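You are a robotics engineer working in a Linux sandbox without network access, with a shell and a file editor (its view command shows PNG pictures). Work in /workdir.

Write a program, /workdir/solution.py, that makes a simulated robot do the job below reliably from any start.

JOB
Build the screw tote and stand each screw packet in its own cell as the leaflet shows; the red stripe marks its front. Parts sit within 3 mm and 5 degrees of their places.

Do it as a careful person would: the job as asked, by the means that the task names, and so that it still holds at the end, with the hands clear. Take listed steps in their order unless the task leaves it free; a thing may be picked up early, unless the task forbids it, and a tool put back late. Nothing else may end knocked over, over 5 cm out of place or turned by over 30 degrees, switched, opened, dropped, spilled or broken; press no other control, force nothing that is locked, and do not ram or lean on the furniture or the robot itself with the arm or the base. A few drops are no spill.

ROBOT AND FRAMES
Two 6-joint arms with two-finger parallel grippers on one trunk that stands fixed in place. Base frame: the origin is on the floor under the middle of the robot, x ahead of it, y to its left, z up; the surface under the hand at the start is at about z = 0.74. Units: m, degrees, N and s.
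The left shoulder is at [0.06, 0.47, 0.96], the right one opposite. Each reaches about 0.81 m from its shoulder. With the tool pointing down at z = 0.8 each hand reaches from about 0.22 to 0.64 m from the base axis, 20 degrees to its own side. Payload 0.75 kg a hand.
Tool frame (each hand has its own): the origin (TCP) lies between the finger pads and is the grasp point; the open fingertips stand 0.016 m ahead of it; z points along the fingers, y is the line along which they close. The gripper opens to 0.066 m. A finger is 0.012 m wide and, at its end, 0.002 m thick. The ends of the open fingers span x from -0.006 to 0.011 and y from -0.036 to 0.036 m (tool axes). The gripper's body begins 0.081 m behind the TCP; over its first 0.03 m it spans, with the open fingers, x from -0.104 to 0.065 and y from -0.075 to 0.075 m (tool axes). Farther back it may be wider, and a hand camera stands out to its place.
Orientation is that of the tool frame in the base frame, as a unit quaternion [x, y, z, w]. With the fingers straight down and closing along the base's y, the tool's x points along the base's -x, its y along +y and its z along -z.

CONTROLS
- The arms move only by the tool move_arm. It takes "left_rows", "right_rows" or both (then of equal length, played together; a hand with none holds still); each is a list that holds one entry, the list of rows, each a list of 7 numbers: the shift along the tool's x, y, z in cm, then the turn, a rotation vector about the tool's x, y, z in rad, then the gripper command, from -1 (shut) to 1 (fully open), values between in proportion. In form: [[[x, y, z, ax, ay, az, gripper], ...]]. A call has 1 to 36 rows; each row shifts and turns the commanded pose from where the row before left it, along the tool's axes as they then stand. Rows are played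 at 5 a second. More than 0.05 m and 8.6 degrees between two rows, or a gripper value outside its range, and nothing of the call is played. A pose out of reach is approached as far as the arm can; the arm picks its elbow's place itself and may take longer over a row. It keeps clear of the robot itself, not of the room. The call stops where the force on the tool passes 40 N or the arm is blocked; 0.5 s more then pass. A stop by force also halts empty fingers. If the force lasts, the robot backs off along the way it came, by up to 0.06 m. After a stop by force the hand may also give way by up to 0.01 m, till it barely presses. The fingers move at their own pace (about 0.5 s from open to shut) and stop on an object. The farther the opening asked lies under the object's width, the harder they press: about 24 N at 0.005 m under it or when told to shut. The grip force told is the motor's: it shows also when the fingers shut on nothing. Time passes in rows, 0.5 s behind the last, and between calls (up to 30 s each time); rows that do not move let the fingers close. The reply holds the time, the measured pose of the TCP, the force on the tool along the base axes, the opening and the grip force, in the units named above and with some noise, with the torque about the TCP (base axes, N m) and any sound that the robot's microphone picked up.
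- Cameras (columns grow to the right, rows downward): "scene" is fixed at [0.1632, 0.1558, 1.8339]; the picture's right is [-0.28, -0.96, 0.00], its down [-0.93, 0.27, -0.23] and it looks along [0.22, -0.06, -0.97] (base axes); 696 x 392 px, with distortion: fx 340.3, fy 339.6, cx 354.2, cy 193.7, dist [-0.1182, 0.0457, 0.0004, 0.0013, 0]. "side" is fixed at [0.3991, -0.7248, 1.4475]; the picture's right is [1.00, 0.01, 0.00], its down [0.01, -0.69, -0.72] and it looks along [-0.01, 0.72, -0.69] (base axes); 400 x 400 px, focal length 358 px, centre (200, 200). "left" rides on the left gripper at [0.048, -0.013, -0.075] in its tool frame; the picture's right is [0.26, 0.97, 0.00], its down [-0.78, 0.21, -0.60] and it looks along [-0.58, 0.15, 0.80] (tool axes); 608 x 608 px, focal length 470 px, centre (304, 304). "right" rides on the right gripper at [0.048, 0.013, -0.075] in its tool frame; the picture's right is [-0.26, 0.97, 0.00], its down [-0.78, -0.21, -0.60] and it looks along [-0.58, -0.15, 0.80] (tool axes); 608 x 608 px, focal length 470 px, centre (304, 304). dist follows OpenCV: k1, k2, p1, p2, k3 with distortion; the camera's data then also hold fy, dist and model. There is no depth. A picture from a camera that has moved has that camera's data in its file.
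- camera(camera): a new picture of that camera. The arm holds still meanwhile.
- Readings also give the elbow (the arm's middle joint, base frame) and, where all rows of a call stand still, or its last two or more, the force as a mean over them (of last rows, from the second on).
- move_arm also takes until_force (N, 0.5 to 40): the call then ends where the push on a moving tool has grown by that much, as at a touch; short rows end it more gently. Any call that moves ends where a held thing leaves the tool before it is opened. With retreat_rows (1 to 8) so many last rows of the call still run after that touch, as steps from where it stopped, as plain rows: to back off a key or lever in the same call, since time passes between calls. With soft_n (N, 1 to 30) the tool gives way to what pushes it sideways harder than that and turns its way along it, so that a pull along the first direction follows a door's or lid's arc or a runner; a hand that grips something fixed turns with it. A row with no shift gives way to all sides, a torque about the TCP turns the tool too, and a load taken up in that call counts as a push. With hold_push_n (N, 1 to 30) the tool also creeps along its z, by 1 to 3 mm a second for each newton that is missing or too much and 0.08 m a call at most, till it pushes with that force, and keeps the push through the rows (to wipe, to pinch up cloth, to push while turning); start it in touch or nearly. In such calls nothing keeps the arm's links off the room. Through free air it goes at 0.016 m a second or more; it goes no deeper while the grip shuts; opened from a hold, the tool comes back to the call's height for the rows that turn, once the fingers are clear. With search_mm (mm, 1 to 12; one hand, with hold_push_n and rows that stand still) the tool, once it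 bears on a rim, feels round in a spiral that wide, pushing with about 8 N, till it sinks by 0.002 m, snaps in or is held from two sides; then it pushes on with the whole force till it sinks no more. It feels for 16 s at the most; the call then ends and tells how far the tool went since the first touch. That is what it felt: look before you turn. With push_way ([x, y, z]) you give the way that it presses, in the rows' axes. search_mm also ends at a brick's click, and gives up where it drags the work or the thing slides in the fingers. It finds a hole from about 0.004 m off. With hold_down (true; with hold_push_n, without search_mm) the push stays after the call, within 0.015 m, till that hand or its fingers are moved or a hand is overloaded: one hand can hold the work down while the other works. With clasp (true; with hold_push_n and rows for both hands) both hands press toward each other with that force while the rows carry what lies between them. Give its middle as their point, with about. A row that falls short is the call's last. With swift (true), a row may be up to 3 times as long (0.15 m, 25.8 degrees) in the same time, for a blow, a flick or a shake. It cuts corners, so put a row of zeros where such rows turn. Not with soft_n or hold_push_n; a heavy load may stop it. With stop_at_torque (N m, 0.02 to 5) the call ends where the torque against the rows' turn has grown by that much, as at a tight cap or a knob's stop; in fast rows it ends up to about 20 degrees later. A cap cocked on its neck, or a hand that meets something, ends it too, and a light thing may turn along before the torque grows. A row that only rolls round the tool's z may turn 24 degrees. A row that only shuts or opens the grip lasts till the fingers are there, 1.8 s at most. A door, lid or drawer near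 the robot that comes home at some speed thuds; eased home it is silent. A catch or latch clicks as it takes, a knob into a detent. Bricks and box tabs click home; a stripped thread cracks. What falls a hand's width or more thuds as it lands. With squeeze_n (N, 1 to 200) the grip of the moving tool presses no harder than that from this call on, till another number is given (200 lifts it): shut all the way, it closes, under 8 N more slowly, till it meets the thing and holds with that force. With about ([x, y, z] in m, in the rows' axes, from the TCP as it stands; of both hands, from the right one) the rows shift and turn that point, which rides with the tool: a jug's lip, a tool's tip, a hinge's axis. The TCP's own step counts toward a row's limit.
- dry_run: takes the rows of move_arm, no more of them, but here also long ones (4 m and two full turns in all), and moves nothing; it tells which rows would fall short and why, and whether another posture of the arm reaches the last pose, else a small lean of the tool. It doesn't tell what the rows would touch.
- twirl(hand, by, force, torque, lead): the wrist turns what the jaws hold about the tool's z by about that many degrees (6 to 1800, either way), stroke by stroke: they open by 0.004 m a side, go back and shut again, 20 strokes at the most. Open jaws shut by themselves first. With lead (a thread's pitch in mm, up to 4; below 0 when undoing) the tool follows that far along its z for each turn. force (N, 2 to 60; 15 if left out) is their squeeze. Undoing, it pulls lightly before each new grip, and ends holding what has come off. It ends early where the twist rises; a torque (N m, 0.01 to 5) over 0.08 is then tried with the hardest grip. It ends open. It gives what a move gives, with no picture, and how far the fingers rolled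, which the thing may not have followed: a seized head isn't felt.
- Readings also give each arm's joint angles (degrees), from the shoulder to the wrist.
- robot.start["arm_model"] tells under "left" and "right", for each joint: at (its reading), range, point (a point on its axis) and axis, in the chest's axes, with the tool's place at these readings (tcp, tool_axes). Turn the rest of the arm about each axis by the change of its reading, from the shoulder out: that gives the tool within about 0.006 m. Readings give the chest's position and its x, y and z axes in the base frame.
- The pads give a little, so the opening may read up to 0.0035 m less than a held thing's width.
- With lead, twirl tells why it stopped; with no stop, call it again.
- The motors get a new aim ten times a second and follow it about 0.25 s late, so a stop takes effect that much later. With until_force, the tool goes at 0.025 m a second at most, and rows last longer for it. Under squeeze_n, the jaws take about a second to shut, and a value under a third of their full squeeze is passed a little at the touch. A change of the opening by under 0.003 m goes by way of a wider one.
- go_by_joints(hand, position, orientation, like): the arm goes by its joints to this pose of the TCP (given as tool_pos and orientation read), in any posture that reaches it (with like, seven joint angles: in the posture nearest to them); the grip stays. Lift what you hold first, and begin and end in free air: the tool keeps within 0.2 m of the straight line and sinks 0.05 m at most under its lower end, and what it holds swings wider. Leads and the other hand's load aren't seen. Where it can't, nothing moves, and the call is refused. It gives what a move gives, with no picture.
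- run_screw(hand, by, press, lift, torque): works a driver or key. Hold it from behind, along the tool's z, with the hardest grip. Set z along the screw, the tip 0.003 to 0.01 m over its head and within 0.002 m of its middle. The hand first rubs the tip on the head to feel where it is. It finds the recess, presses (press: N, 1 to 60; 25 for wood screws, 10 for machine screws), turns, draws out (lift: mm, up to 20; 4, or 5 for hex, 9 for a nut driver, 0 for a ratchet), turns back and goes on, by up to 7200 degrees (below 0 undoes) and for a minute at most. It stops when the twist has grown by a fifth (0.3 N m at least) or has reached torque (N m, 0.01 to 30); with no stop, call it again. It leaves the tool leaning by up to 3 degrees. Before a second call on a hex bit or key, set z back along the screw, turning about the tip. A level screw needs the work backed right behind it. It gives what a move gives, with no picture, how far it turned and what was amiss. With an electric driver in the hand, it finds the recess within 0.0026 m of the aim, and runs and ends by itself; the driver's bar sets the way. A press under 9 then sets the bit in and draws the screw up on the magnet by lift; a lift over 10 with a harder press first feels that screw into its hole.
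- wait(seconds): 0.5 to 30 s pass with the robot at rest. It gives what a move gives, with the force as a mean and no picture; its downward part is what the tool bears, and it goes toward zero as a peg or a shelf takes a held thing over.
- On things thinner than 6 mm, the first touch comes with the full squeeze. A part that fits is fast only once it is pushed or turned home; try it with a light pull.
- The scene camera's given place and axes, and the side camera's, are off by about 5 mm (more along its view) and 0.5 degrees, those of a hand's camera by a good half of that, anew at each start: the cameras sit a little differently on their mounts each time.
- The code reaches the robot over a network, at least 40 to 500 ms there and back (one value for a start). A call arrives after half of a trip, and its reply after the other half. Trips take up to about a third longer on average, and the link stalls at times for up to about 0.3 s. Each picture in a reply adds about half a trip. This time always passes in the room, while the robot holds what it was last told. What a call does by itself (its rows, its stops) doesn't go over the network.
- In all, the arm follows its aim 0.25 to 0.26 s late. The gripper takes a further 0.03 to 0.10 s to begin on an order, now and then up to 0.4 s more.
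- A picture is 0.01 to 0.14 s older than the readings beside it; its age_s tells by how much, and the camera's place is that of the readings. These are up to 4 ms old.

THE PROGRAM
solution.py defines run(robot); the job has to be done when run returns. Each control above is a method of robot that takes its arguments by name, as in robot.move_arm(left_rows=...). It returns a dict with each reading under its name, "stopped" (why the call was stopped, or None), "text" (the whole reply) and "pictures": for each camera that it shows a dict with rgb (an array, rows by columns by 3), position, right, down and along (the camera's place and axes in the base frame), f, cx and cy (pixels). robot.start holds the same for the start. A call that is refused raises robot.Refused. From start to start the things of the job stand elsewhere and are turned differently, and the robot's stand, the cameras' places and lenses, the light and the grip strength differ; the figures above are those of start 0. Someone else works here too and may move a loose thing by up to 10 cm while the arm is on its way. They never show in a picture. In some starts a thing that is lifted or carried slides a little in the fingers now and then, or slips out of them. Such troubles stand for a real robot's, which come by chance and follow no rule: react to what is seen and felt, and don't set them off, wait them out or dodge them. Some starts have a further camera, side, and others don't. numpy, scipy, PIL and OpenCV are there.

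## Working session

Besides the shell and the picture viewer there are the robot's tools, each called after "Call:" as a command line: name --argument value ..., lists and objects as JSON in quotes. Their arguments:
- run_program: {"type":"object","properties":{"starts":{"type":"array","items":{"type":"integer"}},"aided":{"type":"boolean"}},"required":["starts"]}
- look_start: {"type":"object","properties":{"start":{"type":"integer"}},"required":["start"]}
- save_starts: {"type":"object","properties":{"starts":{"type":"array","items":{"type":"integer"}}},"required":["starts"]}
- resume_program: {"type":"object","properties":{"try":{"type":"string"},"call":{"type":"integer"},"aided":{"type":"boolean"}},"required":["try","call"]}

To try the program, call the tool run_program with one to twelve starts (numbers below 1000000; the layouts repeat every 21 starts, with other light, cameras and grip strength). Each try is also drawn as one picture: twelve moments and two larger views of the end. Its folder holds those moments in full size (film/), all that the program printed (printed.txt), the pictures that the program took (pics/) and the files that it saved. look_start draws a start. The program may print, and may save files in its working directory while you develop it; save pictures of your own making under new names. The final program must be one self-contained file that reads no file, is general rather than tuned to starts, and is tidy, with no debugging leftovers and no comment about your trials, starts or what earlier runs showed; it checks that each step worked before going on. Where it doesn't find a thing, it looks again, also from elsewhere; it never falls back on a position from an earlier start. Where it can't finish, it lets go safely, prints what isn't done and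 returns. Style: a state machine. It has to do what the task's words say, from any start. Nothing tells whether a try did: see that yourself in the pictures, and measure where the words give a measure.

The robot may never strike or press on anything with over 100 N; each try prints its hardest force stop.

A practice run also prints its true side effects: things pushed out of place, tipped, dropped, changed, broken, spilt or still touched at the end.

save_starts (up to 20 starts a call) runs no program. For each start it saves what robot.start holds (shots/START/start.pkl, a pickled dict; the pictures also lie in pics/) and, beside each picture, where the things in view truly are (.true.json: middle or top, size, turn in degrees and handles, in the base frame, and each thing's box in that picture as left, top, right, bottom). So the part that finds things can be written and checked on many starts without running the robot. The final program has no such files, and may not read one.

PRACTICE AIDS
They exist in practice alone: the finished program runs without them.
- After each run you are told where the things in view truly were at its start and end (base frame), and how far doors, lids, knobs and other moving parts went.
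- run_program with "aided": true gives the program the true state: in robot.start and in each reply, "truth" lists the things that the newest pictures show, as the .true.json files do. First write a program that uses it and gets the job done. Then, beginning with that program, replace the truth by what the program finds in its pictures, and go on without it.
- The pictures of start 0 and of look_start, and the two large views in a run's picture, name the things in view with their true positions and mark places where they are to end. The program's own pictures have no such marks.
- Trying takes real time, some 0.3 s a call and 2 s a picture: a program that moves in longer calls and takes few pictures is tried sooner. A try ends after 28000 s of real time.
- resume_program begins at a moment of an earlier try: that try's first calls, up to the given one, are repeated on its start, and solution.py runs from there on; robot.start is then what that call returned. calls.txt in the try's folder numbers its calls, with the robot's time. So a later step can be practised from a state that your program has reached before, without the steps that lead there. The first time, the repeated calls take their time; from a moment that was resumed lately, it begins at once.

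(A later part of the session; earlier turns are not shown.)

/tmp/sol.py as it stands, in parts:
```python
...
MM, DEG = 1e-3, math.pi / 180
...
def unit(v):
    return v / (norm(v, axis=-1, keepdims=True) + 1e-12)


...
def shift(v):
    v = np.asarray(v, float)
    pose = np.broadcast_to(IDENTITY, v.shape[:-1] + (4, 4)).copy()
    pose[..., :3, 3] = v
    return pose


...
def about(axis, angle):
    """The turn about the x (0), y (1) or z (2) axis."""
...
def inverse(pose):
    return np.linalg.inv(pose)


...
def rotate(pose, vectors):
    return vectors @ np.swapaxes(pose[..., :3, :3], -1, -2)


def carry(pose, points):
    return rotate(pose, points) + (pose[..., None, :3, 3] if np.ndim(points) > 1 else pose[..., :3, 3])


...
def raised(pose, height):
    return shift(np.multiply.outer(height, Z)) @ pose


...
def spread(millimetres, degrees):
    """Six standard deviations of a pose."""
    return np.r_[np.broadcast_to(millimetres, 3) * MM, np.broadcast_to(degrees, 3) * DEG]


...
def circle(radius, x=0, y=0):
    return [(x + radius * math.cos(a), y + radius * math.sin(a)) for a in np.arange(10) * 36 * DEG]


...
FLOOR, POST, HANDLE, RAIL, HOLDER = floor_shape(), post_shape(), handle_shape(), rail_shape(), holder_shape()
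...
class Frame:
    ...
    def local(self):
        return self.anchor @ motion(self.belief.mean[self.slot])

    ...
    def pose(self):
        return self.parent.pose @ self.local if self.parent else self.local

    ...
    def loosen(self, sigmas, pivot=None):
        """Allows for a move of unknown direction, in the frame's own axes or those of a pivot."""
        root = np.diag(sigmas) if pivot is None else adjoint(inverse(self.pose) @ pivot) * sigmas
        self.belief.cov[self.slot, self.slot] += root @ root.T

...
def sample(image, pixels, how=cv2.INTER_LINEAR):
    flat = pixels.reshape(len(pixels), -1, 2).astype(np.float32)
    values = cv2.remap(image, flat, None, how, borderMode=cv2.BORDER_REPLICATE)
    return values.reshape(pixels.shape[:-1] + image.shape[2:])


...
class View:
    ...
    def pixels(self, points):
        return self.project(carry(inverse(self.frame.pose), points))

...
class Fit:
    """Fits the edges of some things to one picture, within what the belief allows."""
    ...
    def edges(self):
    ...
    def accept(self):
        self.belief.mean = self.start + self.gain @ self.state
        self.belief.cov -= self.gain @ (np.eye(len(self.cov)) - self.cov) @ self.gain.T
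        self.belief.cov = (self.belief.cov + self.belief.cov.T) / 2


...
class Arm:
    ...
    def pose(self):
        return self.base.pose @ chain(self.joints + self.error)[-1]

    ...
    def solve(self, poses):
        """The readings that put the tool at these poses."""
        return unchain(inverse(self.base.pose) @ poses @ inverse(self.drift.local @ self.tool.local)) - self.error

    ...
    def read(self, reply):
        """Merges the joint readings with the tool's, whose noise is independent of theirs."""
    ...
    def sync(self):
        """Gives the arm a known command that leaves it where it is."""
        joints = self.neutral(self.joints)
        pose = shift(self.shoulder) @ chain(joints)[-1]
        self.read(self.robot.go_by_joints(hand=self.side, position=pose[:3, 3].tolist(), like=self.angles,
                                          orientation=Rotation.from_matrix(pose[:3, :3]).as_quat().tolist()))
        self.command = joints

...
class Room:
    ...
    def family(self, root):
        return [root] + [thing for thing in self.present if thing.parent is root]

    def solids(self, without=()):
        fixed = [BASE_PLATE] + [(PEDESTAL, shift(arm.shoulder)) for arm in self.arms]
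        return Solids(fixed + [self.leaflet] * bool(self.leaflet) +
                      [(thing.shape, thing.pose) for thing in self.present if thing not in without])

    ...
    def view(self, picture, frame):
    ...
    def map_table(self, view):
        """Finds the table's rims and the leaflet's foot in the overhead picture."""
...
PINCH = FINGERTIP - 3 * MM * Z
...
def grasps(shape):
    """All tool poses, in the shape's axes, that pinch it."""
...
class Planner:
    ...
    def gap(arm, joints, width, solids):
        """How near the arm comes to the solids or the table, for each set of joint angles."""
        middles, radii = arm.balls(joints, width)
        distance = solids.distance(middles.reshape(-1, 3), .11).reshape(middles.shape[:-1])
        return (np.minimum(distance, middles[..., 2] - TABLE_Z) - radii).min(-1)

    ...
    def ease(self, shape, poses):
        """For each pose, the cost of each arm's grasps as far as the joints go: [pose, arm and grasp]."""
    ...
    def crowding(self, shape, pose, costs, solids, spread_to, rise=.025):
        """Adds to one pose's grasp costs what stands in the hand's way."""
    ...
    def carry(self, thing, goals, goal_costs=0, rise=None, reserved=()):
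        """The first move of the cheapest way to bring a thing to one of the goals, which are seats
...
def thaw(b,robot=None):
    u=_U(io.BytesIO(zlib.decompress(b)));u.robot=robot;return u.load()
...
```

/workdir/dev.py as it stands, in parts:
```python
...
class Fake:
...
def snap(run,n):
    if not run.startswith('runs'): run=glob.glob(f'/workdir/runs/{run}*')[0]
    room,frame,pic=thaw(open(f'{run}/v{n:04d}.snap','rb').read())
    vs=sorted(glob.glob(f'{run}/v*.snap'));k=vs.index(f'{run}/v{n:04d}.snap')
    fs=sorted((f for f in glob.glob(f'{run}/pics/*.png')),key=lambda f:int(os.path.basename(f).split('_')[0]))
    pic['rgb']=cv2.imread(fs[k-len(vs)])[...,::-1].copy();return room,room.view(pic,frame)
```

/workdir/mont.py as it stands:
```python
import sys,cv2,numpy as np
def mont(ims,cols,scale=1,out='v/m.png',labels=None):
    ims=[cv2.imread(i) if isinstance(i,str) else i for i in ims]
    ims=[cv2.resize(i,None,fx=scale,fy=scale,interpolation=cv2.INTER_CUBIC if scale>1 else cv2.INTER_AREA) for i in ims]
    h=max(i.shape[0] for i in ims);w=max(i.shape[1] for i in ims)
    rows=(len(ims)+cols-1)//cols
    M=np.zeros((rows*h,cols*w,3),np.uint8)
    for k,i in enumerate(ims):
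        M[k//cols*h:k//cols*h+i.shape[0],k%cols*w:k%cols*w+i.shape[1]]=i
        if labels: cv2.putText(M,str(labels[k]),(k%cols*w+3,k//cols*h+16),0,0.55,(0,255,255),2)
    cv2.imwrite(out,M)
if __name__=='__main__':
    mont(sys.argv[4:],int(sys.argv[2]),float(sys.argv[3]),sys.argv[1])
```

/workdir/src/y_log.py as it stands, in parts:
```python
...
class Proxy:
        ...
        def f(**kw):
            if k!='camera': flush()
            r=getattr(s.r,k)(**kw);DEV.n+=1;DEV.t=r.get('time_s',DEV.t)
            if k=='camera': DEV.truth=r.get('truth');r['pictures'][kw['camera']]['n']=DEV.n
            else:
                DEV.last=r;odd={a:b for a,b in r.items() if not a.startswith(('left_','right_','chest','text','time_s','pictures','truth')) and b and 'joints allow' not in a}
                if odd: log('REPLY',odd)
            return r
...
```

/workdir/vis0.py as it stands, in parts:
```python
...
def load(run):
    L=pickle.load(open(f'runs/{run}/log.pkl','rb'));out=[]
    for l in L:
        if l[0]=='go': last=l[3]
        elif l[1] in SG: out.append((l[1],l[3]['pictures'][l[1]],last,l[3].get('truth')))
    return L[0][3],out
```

```bash
cd /workdir && python3 mont.py v/m.png 3 0.8 runs/021_start0/o0{426,429,431,433,317,323}.jpg
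cat > /tmp/t.py <<'E'
from dev import *
room,v=snap('021',433)
for t in room.small[:6]: print(t.name,t.found,t.checked,t.facing,t.middle*1000)
job=thaw(open('runs/021_start0/s0427_choose.snap','rb').read())
print([(s.shape.tint,s.local[:2,3]*1000) for s in job.seats if s.step==7])
pl=Planner(room)
for s in job.seats:
  if s.step==7:
    t=[t for t in room.small if t.shape is s.shape][0]
    p=room.floor.pose@s.local;c=pl.ease(s.shape,p[None])[0];so=room.solids([t])
    c2=pl.crowding(s.shape,p,c,so,release,.077)
    h=grasps(s.shape);print(t.name,np.isfinite(c).sum(),np.isfinite(c2).sum())
    rows=[]
    for i in np.flatnonzero(np.isfinite(c)):
        side,k=divmod(i,len(h.poses));arm=room.arms[side];w=h.widths[k]
        g=[pl.gap(arm,arm.solve(raised(p,l)@h.poses[k]@shift(-st*Z)),f,so) for st,l,f in ((0,0,w+.002),(0,.077,w),(.02,0,w+.002),(.05,0,w+.015))]
        rows.append((min(g),side,carry(h.poses[k],PINCH)*1000,h.poses[k][:3,2],h.poses[k][:3,0],np.array(g)*1000))
    for r in sorted(rows,key=lambda r:-r[0])[:3]: print('  ',*r[1:])
E
PYTHONPATH=. python3 /tmp/t.py
```

```text
Traceback (most recent call last):
  File "/tmp/t.py", line 1, in <module>
    from dev import *
  File "/workdir/dev.py", line 3, in <module>
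    import numpy as np,cv2
ModuleNotFoundError: No module named 'cv2'
```

View /workdir/v/m.png

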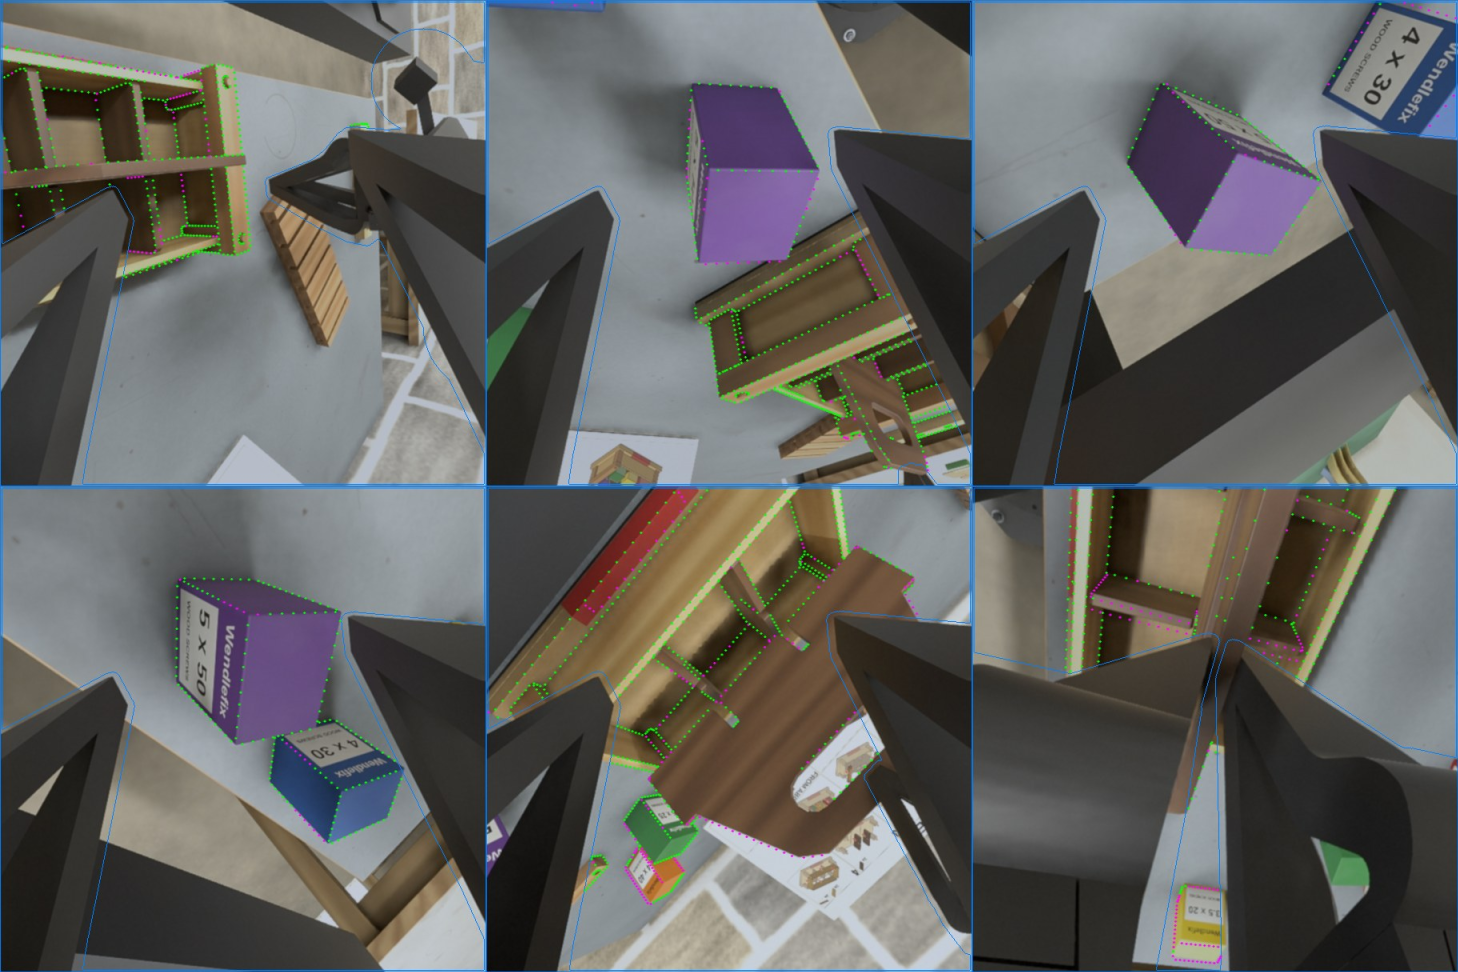

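```bash
cd /workdir && cp /tmp/t.py t.py && python3 t.py
```

```text
red packet True True [3.3 0. ] [ 599.99 -125.72  772.9 ]
orange packet True False [0. 0.] [ 609.37 -294.64  773.  ]
yellow packet True False [0. 0.] [ 406.36 -387.88  773.  ]
green packet True True [0. 0.] [ 512.23 -197.97  772.94]
blue packet True False [0. 0.] [ 277.07 -341.84  773.  ]
purple packet True True [0. 0.] [ 287.14 -219.29  772.76]
[('red', array([-65.7, -29. ])), ('green', array([ 65.7, -29. ])), ('blue', array([-65.7,  29. ])), ('purple', array([65.7, 29. ])), ('orange', array([ 0., 29.])), ('yellow', array([  0., -29.]))]
red packet 267 0
   0 [ 0. -9. 59.] [ 0.  0. -1.] [ 0. -1.  0.] [ 0.17 34.45 13.16 24.17]
   1 [ 0. -9. 59.] [ 0.  0. -1.] [0. 1. 0.] [-0.6  35.32 15.04 27.13]
   0 [ 0. -9. 59.] [ 0.    0.26 -0.97] [ 0.   -0.97 -0.26] [-0.71 34.73 13.9  39.98]
green packet 290 0
   0 [ 0. -9. 59.] [ 0.  0. -1.] [0. 1. 0.] [ 0.61 33.97 15.53 26.67]
   0 [ 0. -9. 59.] [ 0.    0.26 -0.97] [0.   0.97 0.26] [ 0.24 34.35 13.95 40.05]
   0 [ 0.  9. 59.] [ 0.    0.26 -0.97] [0.   0.97 0.26] [ 0.18 21.66 13.92 23.63]
blue packet 235 0
   0 [ 0.  9. 59.] [ 0.  0. -1.] [ 0. -1.  0.] [-0.   35.19 15.52 27.67]
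   0 [ 0. -9. 59.] [ 0.   -0.26 -0.97] [ 0.   -0.97  0.26] [-0.85 22.43 13.9  24.59]
   0 [ 0.  9. 59.] [ 0.   -0.26 -0.97] [ 0.   -0.97  0.26] [-0.87 35.54 13.87 40.43]
purple packet 250 0
   1 [ 0.  9. 59.] [ 0.  0. -1.] [ 0. -1.  0.] [-0.46 35.18 14.78 27.96]
   1 [ 0.  9. 59.] [ 0.  0. -1.] [0. 1. 0.] [-0.57 34.96 13.48 24.41]
   1 [ 0. -9. 59.] [ 0.   -0.26 -0.97] [ 0.   -0.97  0.26] [-0.63 21.96 13.08 24.79]
orange packet 265 18
   0 [ 0.  9. 59.] [ 0.   -0.26 -0.97] [ 0.   -0.97  0.26] [12.25 35.46 31.51 35.65]
   0 [ 0.  9. 59.] [ 0.   -0.26 -0.97] [ 0.    0.97 -0.26] [12.19 35.84 30.61 39.27]
   1 [ 0.  9. 59.] [ 0.  0. -1.] [ 0. -1.  0.] [11.29 35.19 21.16 27.94]
yellow packet 302 52
   0 [ 0. -9. 59.] [ 0.    0.26 -0.97] [0.   0.97 0.26] [12.34 34.33 31.62 41.58]
   0 [ 0. -9. 59.] [ 0.    0.26 -0.97] [ 0.   -0.97 -0.26] [12.18 34.7  29.64 40.69]
   1 [ 0. -9. 59.] [ 0.    0.26 -0.97] [ 0.   -0.97 -0.26] [11.83 34.04 28.96 40.1 ]
```

```bash
cd /workdir && awk -F'[][ ]' '$2>=313 && $2<=366' runs/021_start0/log.txt | grep -v "floor n" | cut -c1-150; python3 - <<'E'
from dev import *
ims=[]
for n in (317,322,332,347):
    room,v=snap('021',n);ims.append(np.clip(v.image[...,::-1].clip(0)**.6*255,0,255).astype(np.uint8)[:500,100:600])
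mont(ims,4,.8)
E
```

```text
[313 910]       move left rows5 to [588.5 420.7 889.6] err [ 2.5 -0.1  0.6] dq [ 0.04  0.49 -1.   -0.09  0.46  0.17] w 0.0051
[313 910] STATE insert handle real 848 cpu 26
[314 918]       move left rows32 to [320.8   9.  937.7] err [-2.1  0.8  1.7] dq [-0.11 -0.58  0.7  -0.12 -0.23  0.11] w 0.0051
[315 918]     fit@315 handle n42 q0.95 z1 [-1.1  0.1 -2.4  0.1  0.6 -0.2]
[315 918]   ERR handle True [-0.26 -1.67 61.18  0.    0.33 -0.38] sd [1.35 0.19 1.37 0.13 1.1  0.19]
[316 928]       move right rows29 to [180.2 -10.1 898.6] err [-1.8 -2.4 -4.1] dq [-0.1  -0.1   0.59  0.8  -0.77 -0.93] w 0.0659
[317 928]     fit@317 handle n122 q0.66 z4 [ 2.9  0.1 -0.2 -0.1 -0.7  0. ]
[317 928]   ERR handle True [ 1.74 -0.35 62.26  0.07 -0.43 -0.3 ] sd [0.13 0.25 0.13 0.2  0.1  0.17]
[318 931]       move left rows6 to [336.5  10.3 928.4] err [-0.3  0.7  2.4] dq [-0.05 -0.55  0.51  0.2  -0.24  0.32] w 0.0051
[319 933]       move left rows1 to [337.3   8.9 925.5] err [ 0.4 -0.6  2.5] dq [ 0.04 -0.31  0.09 -0.11 -0.25 -0.15] w 0.0051
[320 934]       move left rows1 to [336.5  10.1 922.8] err [-0.4  0.6 -0.2] dq [-0.07  0.03 -0.01  0.18  0.21 -0.07] w 0.0051
[321 941]       move left rows28 to [322.2   9.9 915.8] err [-0.4  0.2  2.9] dq [-0.07 -0.5   0.33  0.12 -0.17 -0.03] w 0.0051
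[323 941]     fit@322 handle n131 q0.76 z1 [-6.6 -0.3  0.4 -0.3  3.  -0.3]
[323 941]     fit@323 handle n34 q1.00 z1 [-0.1 -0.1 -0.1  0.   0.1  0.2]
[323 941]   ERR handle True [-5.84 -0.57 39.33 -0.05  2.85 -0.12] sd [0.68 0.16 0.32 0.11 0.37 0.13]
[324 945]       move left rows4 to [322.7   8.5 935.6] err [ 0.7 -0.6  7.2] dq [ 0.02 -0.5  -0.49  0.03  0.39 -0.02] w 0.0051
[326 945]     fit@325 handle n132 q0.60 z1 [ 0.  0. -0. -0. -0. -0.]
[326 945]     fit@326 handle n36 q0.97 z0 [-0.3  0.2 -0.2  0.1  0.2  0.1]
[326 945]   ERR handle True [-3.83  0.47 58.89  0.31  2.5  -0.02] sd [0.88 0.16 0.49 0.11 0.48 0.13]
[327 949]       move left rows6 to [336.9   8.8 927. ] err [ 0.1 -0.3  0.9] dq [-0.08 -0.02 -0.16  0.18  0.07 -0.03] w 0.0051
[328 951]       move left rows1 to [336.8  10.6 922.5] err [-0.2  1.5 -0.6] dq [ 0.07 -0.1   0.3   0.02  0.07  0.1 ] w 0.0051
[329 952]       move left rows1 to [338.    8.6 923.3] err [ 1.1 -0.5  0.2] dq [ 0.04  0.18 -0.38  0.07  0.1   0.07] w 0.0051
[330 954]       move left rows1 to [335.7   9.7 926.1] err [-1.2  0.6  2.9] dq [-0.07 -0.7   0.7   0.   -0.34 -0.33] w 0.0051
[331 961]       move left rows30 to [322.1   8.7 913.4] err [-0.4 -0.5  0.5] dq [-0.08 -0.01 -0.08  0.03  0.03  0.05] w 0.0051
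[333 961]     fit@332 handle n134 q0.71 z1 [ 0.5  0.4  0.2  0.1 -0.2 -0.2]
[333 961]     fit@333 handle n26 q0.96 z0 [ 0.1  0.2 -0.   0.1 -0.  -0. ]
[333 961]   ERR handle True [ 2.11  0.1  37.11  0.3  -0.39 -0.31] sd [0.77 0.26 0.31 0.16 0.4  0.14]
[334 965]       move left rows5 to [321.9   9.8 899.8] err [-0.8  0.5 -1.9] dq [-0.02  0.12  0.14 -0.06  0.02 -0.08] w 0.0051
[335 967]       move left rows5 to [322.7   9.9 885.3] err [-0.   0.6 -2.6] dq [-0.02  0.24  0.06  0.14 -0.02 -0.06] w 0.0051
[336 970]       move left rows5 to [324.4   9.4 876.5] err [1.7 0.2 2.9] dq [ 0.18 -0.14 -0.32 -0.    0.32 -0.1 ] w 0.0051
[338 970]     fit@337 handle n113 q0.78 z1 [ 0.5 -1.2 -0.1 -0.8  0.8  1.2]
[338 970]     fit@338 handle n30 q0.93 z3 [-1.8 -0.9 -1.1 -0.6  1.2 -1. ]
[338 970]   ERR handle True [-0.5  -0.85 -1.28 -1.37  1.79  0.43] sd [1.45 0.2  1.21 0.13 0.96 0.19]
[339 975]       move left rows14 to [323.8   9.  932.6] err [-0.3  0.4  2.9] dq [-0.06 -0.38  0.12  0.15  0.05 -0.11] w 0.0051
[341 975]     fit@340 handle n133 q0.64 z9 [ 1.   1.6  1.1  0.8 -1.8 -0.2]
[341 975]     fit@341 handle n39 q0.97 z0 [-0.1  0.1 -0.1  0.1  0.1  0. ]
[341 975]   ERR handle True [-1.48  0.8  55.84 -0.32 -0.16  0.43] sd [0.69 0.17 0.32 0.13 0.36 0.13]
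[342 980]       move left rows6 to [307.    5.1 928.1] err [-1.1 -1.3  2. ] dq [-0.12 -0.16 -0.1  -0.15 -0.04  0.01] w 0.0051
[343 981]       move left rows1 to [307.4   7.3 921.6] err [-0.7  0.9 -1.4] dq [-0.04 -0.07  0.39  0.04 -0.16 -0.36] w 0.0051
[344 983]       move left rows1 to [307.1   6.5 922.3] err [-1.1  0.1 -0.7] dq [-0.04  0.06  0.01 -0.16  0.14 -0.05] w 0.0051
[345 984]       move left rows1 to [308.1   6.8 924.3] err [-0.   0.5  1.4] dq [-0.03 -0.18  0.05  0.15  0.1  -0.03] w 0.0051
[346 991]       move left rows29 to [322.7   4.3 914. ] err [ 0.3 -1.9  1.2] dq [ 0.    0.08 -0.36 -0.21 -0.09  0.17] w 0.0051
[348 991]     fit@347 handle n132 q0.73 z2 [ 7.7  0.2  0.6 -0.  -3.5  0.3]
[348 991]     fit@348 handle n36 q0.94 z1 [-0.4  0.  -0.1  0.   0.1 -0.3]
[348 991]   ERR handle True [13.61  0.35 37.62 -0.05 -3.88 -0.25] sd [0.69 0.14 0.32 0.11 0.36 0.14]
[349 995]       move left rows4 to [323.9   2.1 929.7] err [ 1.2 -1.4  1.3] dq [ 0.01  0.27 -0.72  0.08  0.3   0.07] w 0.0051
[351 995]     fit@350 handle n135 q0.73 z1 [ 0.2  0.1  0.2  0.  -0.3 -0. ]
[351 995]     fit@351 handle n27 q1.00 z1 [-0.3 -0.1 -0.1 -0.   0.2 -0.1]
[351 995]   ERR handle True [15.79  1.67 53.29  0.15 -4.08 -0.41] sd [0.7  0.16 0.31 0.1  0.37 0.12]
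[352 999]       move left rows6 to [308.7   8.4 926.8] err [ 0.4 -0.7  1. ] dq [ 0.02 -0.14  0.06 -0.   -0.29  0.05] w 0.0051
[353 1001]       move left rows1 to [307.5   8.4 922.3] err [-0.7 -0.5 -0.4] dq [ 0.01  0.06 -0.06 -0.28 -0.01  0.11] w 0.0051
[354 1002]       move left rows1 to [308.6   8.7 922.4] err [ 0.4 -0.3 -0.3] dq [ 0.01  0.06 -0.04  0.05 -0.09  0.03] w 0.0051
[355 1009]       move left rows28 to [322.5   8.  913.1] err [ 0.1 -0.9  0.7] dq [-0.05  0.08 -0.29  0.05  0.1  -0.02] w 0.0051
[357 1009]     fit@356 handle n132 q0.68 z2 [-0.1  0.6 -0.2  0.2 -0.2 -0.1]
[357 1009]     fit@357 handle n26 q0.96 z1 [-0.  -0.5 -0.  -0.3  0.  -0. ]
[357 1009]   ERR handle True [ 2.    0.03 36.53 -0.12 -0.32 -0.17] sd [0.78 0.2  0.31 0.12 0.41 0.14]
[358 1013]       move left rows5 to [321.8   7.2 900. ] err [-0.5 -1.2 -1.2] dq [-0.14  0.19 -0.12  0.06 -0.14 -0.09] w 0.0051
[359 1015]       move left rows5 to [323.8   5.7 897. ] err [ 1.4 -2.8  8.9] dq [-0.02 -0.52 -0.81  0.03  0.34 -0.05] w 0.0051
[360 1018]       move left rows6 to [322.9   7.9 889.2] err [-0.  -0.4 -0.7] dq [-0.    0.06  0.02 -0.07 -0.14 -0.09] w 0.0051
[361 1020]       move left rows5 to [322.4   8.1 876.4] err [ 0.  -0.3 -0.8] dq [-0.03  0.18 -0.17  0.05  0.07  0.06] w 0.0051
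[362 1022]       move left rows2 to [323.9   8.7 876. ] err [1.5 0.3 2.3] dq [ 0.15 -0.14 -0.21  0.02  0.2   0.05] w 0.0051
[364 1022]     fit@363 handle n102 q0.57 z2 [-0.  0.  0. -0. -0. -0.]
[364 1022]     fit@364 handle n24 q0.88 z1 [-0.2 -0.5  0.  -0.3  0.1 -0.2]
[364 1022]   ERR handle True [ 0.78  0.71 -0.7  -0.2  -0.07 -0.1 ] sd [1.31 0.69 0.5  0.38 0.66 0.19]
[366 1027]       move left rows6 to [322.9   5.7 928.3] err [-0.2 -2.2  1.9] dq [-0.09  0.1  -0.55 -0.11  0.11 -0.01] w 0.0133
```

View /workdir/v/m.png

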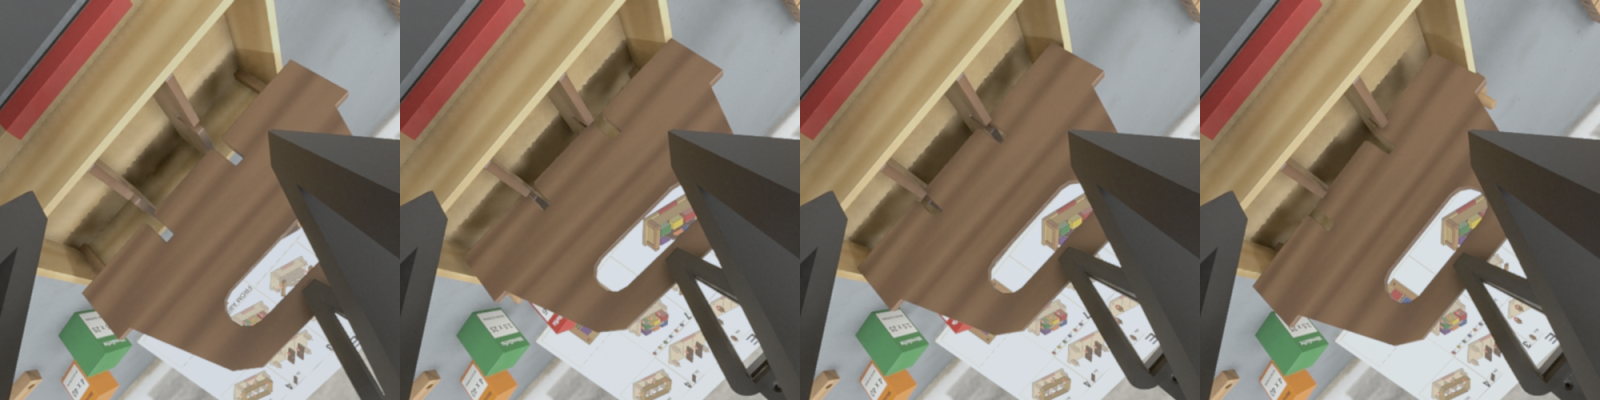

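```bash
cd /workdir && cat > t.py <<'E'
from dev import *
ims=[]
for n in (317,340,363):
    room,v=snap('021',n);h=room.boards[-1]
    h.loosen(spread((2,.5,2),(1,2,.5)));f=Fit(v,[h],room.present);f.accept()
    s=np.sign(carry(inverse(h.pose),v.frame.pose[:3,3])[1])
    xs,zs=np.arange(-110,110,1/7),np.arange(120,-4,-1/4)
    P=np.stack(np.broadcast_arrays(xs[None],3*s,zs[:,None]),-1)*MM
    im=sample(v.image,v.pixels(carry(h.pose,P)),cv2.INTER_CUBIC)
    im=np.clip(im[...,::-1].clip(0)**.6*255,0,255).astype(np.uint8).copy()
    for p in HANDLE.edges[:,0]/MM: cv2.circle(im,(int((p[0]+110)*7),int((120-p[2])*4)),1,(0,255,0),-1)
    ims.append(im)
mont(ims[:2],1)
E
python3 t.py
```

```text
(no output)
```

View /workdir/v/m.png

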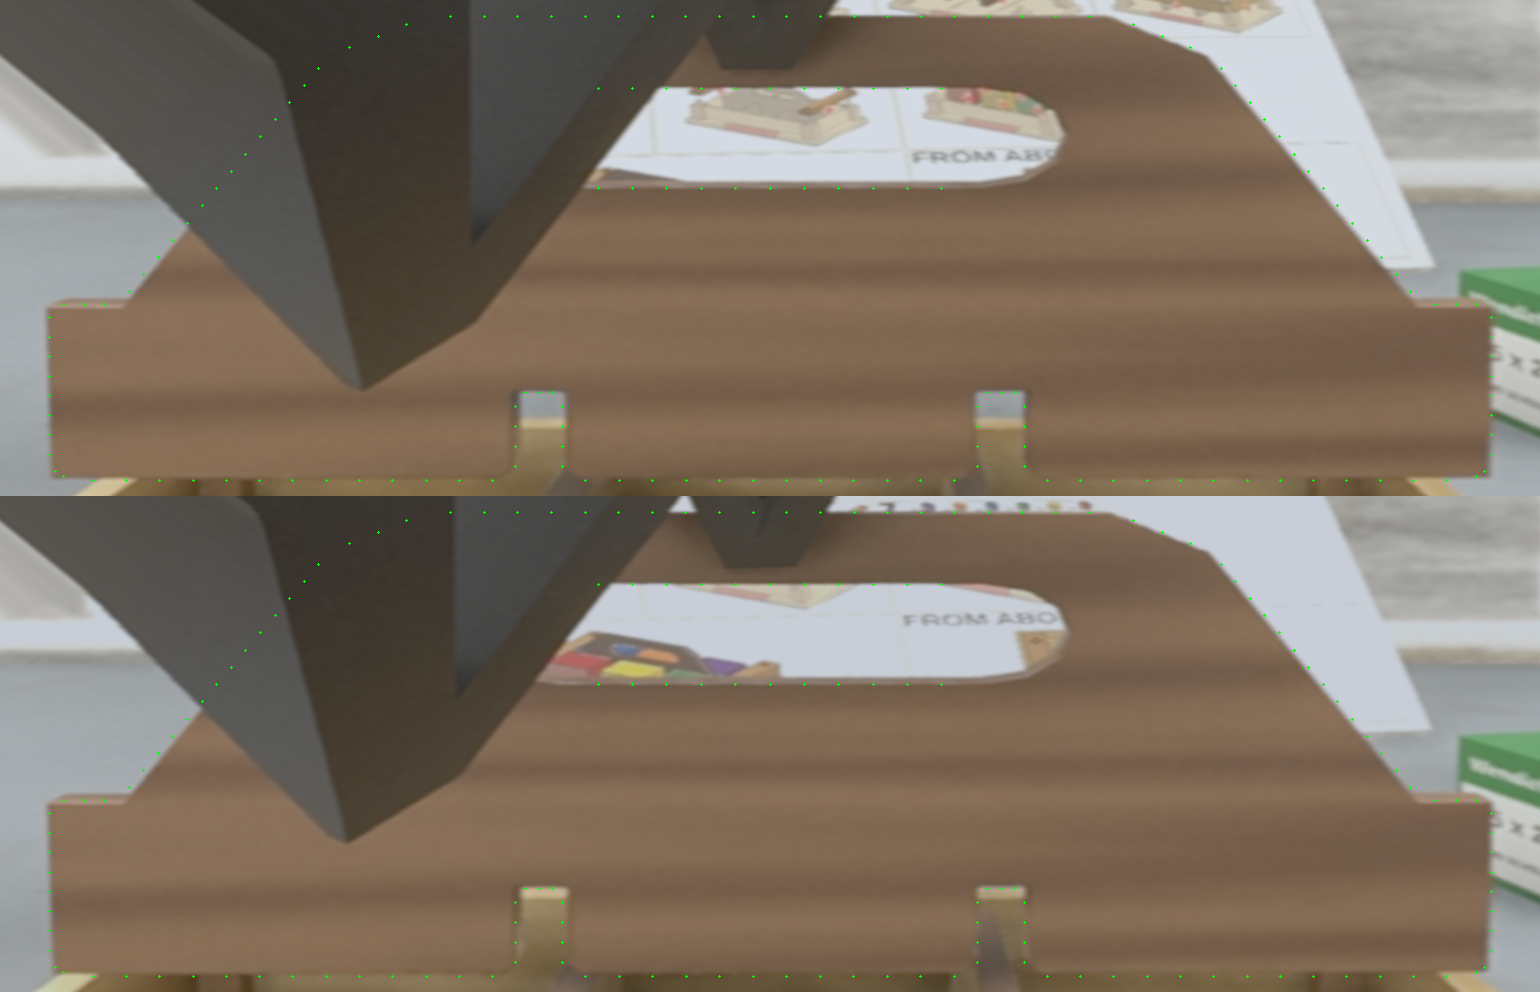

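```bash
cd /workdir && cat > t.py <<'E'
from dev import *
ims=[]
for n in (161,253,191):
    room,v=snap('021',n);h=room.arms[0].held
    h.loosen(spread((2,.5,2),(1,2,.5)));f=Fit(v,[h],room.present);f.accept()
    s=np.sign(carry(inverse(h.pose),v.frame.pose[:3,3])[1]);W=105 if n==191 else 62;k=7 if n==191 else 6
    xs,zs=np.arange(-W,W,1/k),np.arange(56,-4,-1/5)
    P=np.stack(np.broadcast_arrays(xs[None],3*s,zs[:,None]),-1)*MM
    im=sample(v.image,v.pixels(carry(h.pose,P)),cv2.INTER_CUBIC)
    im=np.clip(im[...,::-1].clip(0)**.7*255,0,255).astype(np.uint8).copy()
    for p in h.shape.edges[:,0]/MM: cv2.circle(im,(int((p[0]+W)*k),int((56-p[2])*5)),1,(0,255,0),-1)
    ims.append(im)
room,v=snap('021',317);f=Fit(v,room.family(room.floor),room.present);f.accept()
xs,ys=np.arange(-62,62,1/6),np.arange(-60,-84,-1/6)
P=np.stack(np.broadcast_arrays(xs[None],ys[:,None],0),-1)*MM
im=sample(v.image,v.pixels(carry(room.floor.pose,P)),cv2.INTER_CUBIC);im=np.clip(im[...,::-1].clip(0)**.7*255,0,255).astype(np.uint8).copy()
for p in FLOOR.edges[:,0]/MM: cv2.circle(im,(int((p[0]+62)*6),int((-60-p[1])*6)),1,(0,255,0),-1)
W=1490
cv2.imwrite('v/m.png',np.vstack([np.pad(i,((0,0),(0,W-i.shape[1]),(0,0))) for i in (np.hstack(ims[:2]),ims[2],im)]))
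E
python3 t.py
```

```text
(no output)
```

View /workdir/v/m.png

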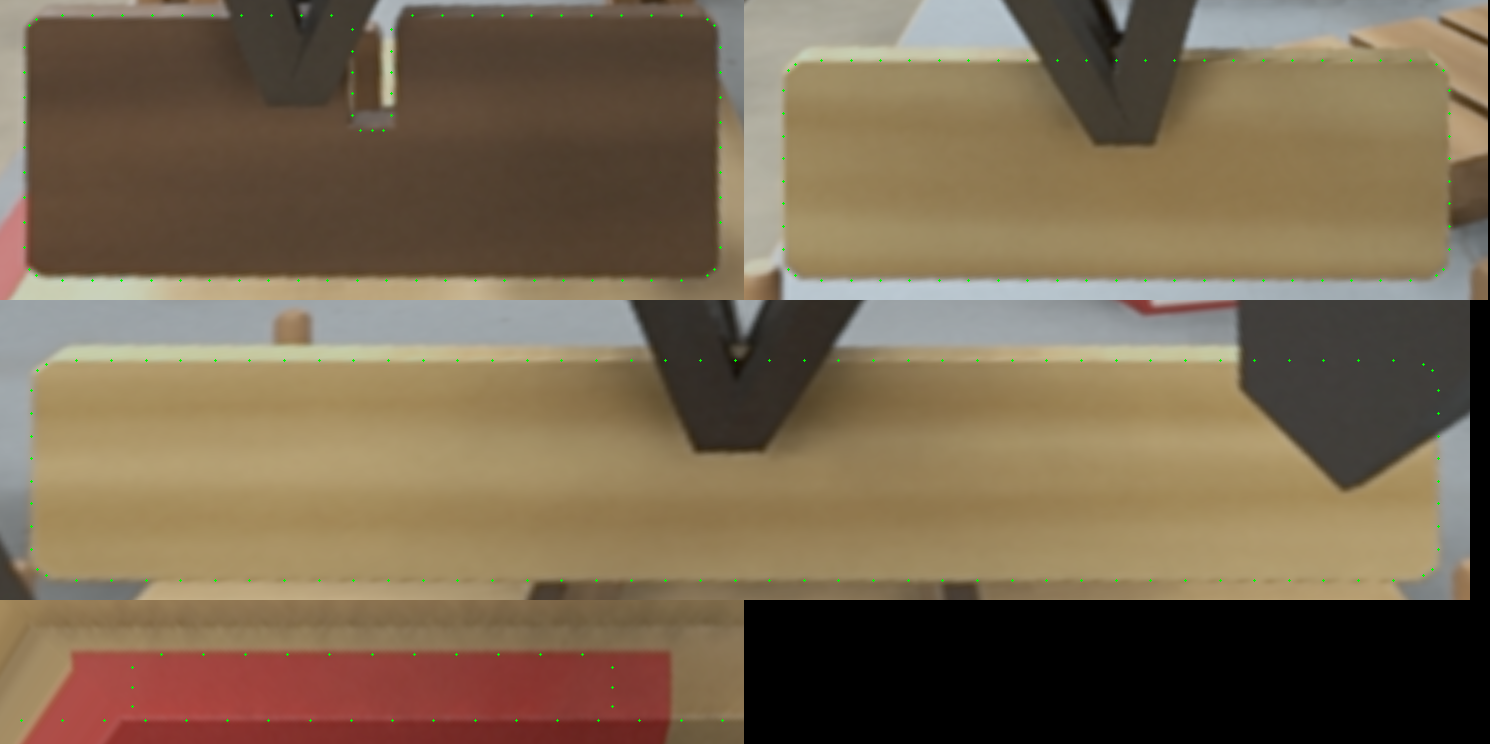

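```bash
cd /workdir && cat > t.py <<'E'
from dev import *
ims=[];lab=[]
for s in range(20):
    T={}
    for f in glob.glob(f'shots/{s}/pics/*.true.json'):
        j=json.load(open(f));j=j['things'] if isinstance(j,dict) else j
        for t in j: T.setdefault(t['name'],{})[tuple(np.round(t.get('middle',t.get('top')),2))]=t
    if s==0: print(list(T), list(T['tote floor'].values())[0])
    g=lambda n:[(*np.round(t.get('middle',t.get('top'))[:2],2).tolist(),round(t.get('turn',t.get('turn_deg',0)))) for t in T.get(n,{}).values()][:1]
    st=pickle.load(open(f'shots/{s}/start.pkl','rb'));room=Room(Fake(st));v=room.view(st['pictures']['scene'],room.overhead);room.map_table(v)
    print(s,'front %.3f'%room.table[0,0],'floor',g('tote floor'),'holder',g('tt block'),'rack',[g(n) for n in T if 'rack' in n])
E
python3 t.py 2>&1 | cut -c1-420
```

```text
Traceback (most recent call last):
  File "/workdir/t.py", line 7, in <module>
    for t in j: T.setdefault(t['name'],{})[tuple(np.round(t.get('middle',t.get('top')),2))]=t
                                                 ~~~~~~~~^^^^^^^^^^^^^^^^^^^^^^^^^^^^^^^^
TypeError: unsupported operand type(s) for *: 'NoneType' and 'float'
```

```bash
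cd /workdir && python3 -c "
import json;j=json.load(open('shots/0/pics/000_scene.true.json'));print(str(j)[:600])"; ls shots/0 shots/0/pics
```

```text
{'time_s': 0.0, 'things': [{'name': 'tote floor', 'centre': [0.514, 0.067, 0.749], 'size': [0.25, 0.16, 0.018], 'yaw': -91.0, 'tilt': 0, 'foot_top_z': [0.74, 0.758], 'box': [309, 127, 394, 192]}, {'name': 'grooved corner post', 'centre': [0.297, 0.346, 0.778], 'size': [0.022, 0.022, 0.077], 'yaw': -127.0, 'tilt': 0, 'foot_top_z': [0.74, 0.817], 'box': [277, 239, 289, 249]}, {'name': 'grooved corner post', 'centre': [0.374, -0.128, 0.778], 'size': [0.022, 0.022, 0.077], 'yaw': -45.0, 'tilt': 0, 'foot_top_z': [0.74, 0.817], 'box': [416, 174, 425, 186]}, {'name': 'grooved corner post', 'centre': 
shots/0:
pics
start.pkl

shots/0/pics:
000_left.json
000_left.png
000_left.true.json
000_right.json
000_right.png
000_right.true.json
000_scene.json
000_scene.png
000_scene.true.json
000_side.json
000_side.png
000_side.true.json
```

```bash
cd /workdir && cat > t.py <<'E'
from dev import *
ims=[];lab=[]
for s in range(20):
    T={}
    for f in glob.glob(f'shots/{s}/pics/*.true.json')+glob.glob(f'shots/{s+105}/pics/*.true.json'):
        for t in json.load(open(f))['things']:
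            T.setdefault(t['name'],{})[tuple(np.round(t.get('centre',[0]),2))]=t
            if 'packet' in t['name'] and 'right' in f and 'yaw' in t:
                eye=np.array(json.load(open(f.replace('.true','')))['position']);d=rotate(about(2,t['yaw']*DEG),Y)@unit(eye-t['centre']);b=t['box']
                if abs(d)>.45 and min(b)>0 and max(b)<600 and sum(np.sign(l)==np.sign(d) for l in lab)<8: ims.append(cv2.resize(cv2.imread(f.replace('.true.json','.png'))[b[1]:b[3],b[0]:b[2]],(100,100)));lab.append(round(d,1))
    if s==0: print(list(T))
    g=lambda n:[(*np.round(t['centre'][:2],2).tolist(),round(t.get('yaw',0))) for t in T.get(n,{}).values()][:1]
    st=pickle.load(open(f'shots/{s}/start.pkl','rb'));room=Room(Fake(st));v=room.view(st['pictures']['scene'],room.overhead);room.map_table(v)
    print(s,'front %.3f'%room.table[0,0],'floor',*g('tote floor'),'holder',*g('tt block'),[g(n)[0][2] for n in T if 'packet' in n])
mont(ims,8,labels=lab)
E
python3 t.py 2>&1 | cut -c1-420
```

```text
['tote floor', 'grooved corner post', 'long side board', 'short end board', 'notched divider', 'cap rail', 'handle board', 'red screw packet', 'yellow screw packet']
0 front 0.230 floor (0.51, 0.07, -91) holder [-74, 177]
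1 front 0.230 floor (0.49, 0.05, -84) holder [62, -52]
2 front 0.274 floor (0.55, -0.07, -90) holder [47, 69]
3 front 0.334 floor (0.59, 0.1, -90) holder [173, 12]
4 front 0.218 floor (0.47, 0.08, -89) holder [141, -178]
5 front 0.230 floor (0.47, 0.03, -90) holder [111, -144]
Traceback (most recent call last):
  File "/workdir/t.py", line 9, in <module>
    eye=np.array(json.load(open(f.replace('.true','')))['position']);d=rotate(about(2,t['yaw']*DEG),Y)@unit(eye-t['centre']);b=t['box']
                                                                                                                               ~^^^^^^^
KeyError: 'box'
```

View /workdir/v/m.png

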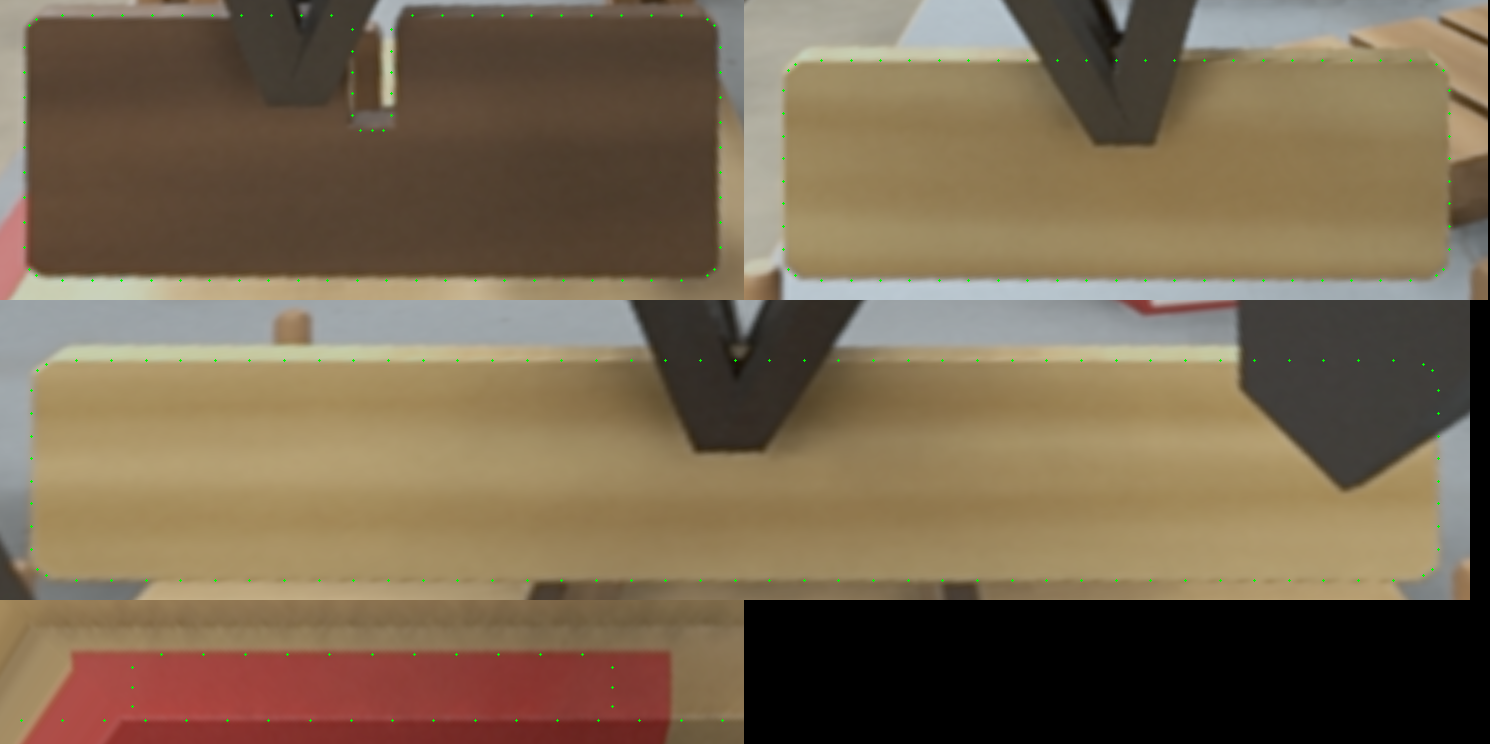

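```bash
cd /workdir && sed -i "s/and 'yaw' in t:/and 'box' in t:/; s/^    print(s,'front.*/    [room.discover(v,t) for t in (room.floor,room.rack,room.holder)];P=lambda t:(t.middle[:2],round(heading(t.pose)\/DEG),round(t.score,2));print(s,'front %.3f'%room.table[0,0],'floor',*g('tote floor'),'holder',*P(room.holder),'rack',*P(room.rack))/" t.py && python3 t.py
```

```text
['tote floor', 'grooved corner post', 'long side board', 'short end board', 'notched divider', 'cap rail', 'handle board', 'red screw packet', 'yellow screw packet']
0 front 0.230 floor (0.51, 0.07, -91) holder [0. 0.] 0 0.13 rack [0.5  0.36] -62 0.71
1 front 0.230 floor (0.49, 0.05, -84) holder [0. 0.] 0 0.28 rack [0.45 0.42] -86 0.55
2 front 0.274 floor (0.55, -0.07, -90) holder [ 0.4  -0.06] 91 0.55 rack [0.48 0.23] -88 0.42
3 front 0.334 floor (0.59, 0.1, -90) holder [0.46 0.11] -89 0.43 rack [0.55 0.4 ] -96 0.57
4 front 0.218 floor (0.47, 0.08, -89) holder [0.35 0.05] 89 0.6 rack [0.47 0.31] -95 0.49
5 front 0.230 floor (0.47, 0.03, -90) holder [ 0.36 -0.  ] 91 0.73 rack [0. 0.] 0 0.33
6 front 0.218 floor (0.53, 0.02, -96) holder [0.6 0.7] 0 0.44 rack [0.44 0.31] -92 0.7
7 front 0.218 floor (0.5, -0.05, -85) holder [ 0.35 -0.06] -90 0.57 rack [0.48 0.24] -94 0.41
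8 front 0.294 floor (0.55, 0.01, -91) holder [ 0.42 -0.01] -90 0.59 rack [0. 0.] 0 0.27
9 front 0.282 floor (0.55, 0.02, -88) holder [0.41 0.06] 89 0.43 rack [0.5  0.37] -90 0.73
10 front 0.266 floor (0.58, 0.11, -101) holder [0.39 0.12] -89 0.79 rack [0.51 0.44] -96 0.5
11 front 0.222 floor (0.47, 0.24, -89) holder [0.35 0.24] -90 0.74 rack [0. 0.] 0 0.25
12 front 0.214 floor (0.44, 0.01, -92) holder [ 0.3 -0. ] -91 0.83 rack [0. 0.] 0 0.29
13 front 0.266 floor (0.53, 0.0, -94) holder [0.4 0. ] -91 0.49 rack [0.51 0.32] -107 0.42
14 front 0.194 floor (0.48, -0.01, -91) holder [0.32 0.04] -96 0.5 rack [0.45 0.31] -80 0.57
15 front 0.290 floor (0.55, 0.1, 89) holder [0. 0.] 0 0.13 rack [0.53 0.41] -101 0.68
16 front 0.218 floor (0.5, 0.04, -91) holder [ 0.34 -0.  ] 96 0.72 rack [0.47 0.32] -104 0.55
17 front 0.278 floor (0.53, 0.03, -90) holder [0. 0.] 0 0.33 rack [0.51 0.28] -85 0.71
18 front 0.270 floor (0.58, 0.1, -92) holder [0.4  0.11] -91 0.82 rack [0. 0.] 0 0.18
19 front 0.262 floor (0.53, 0.05, -91) holder [0.41 0.01] 91 0.56 rack [0. 0.] 0 0.34
```

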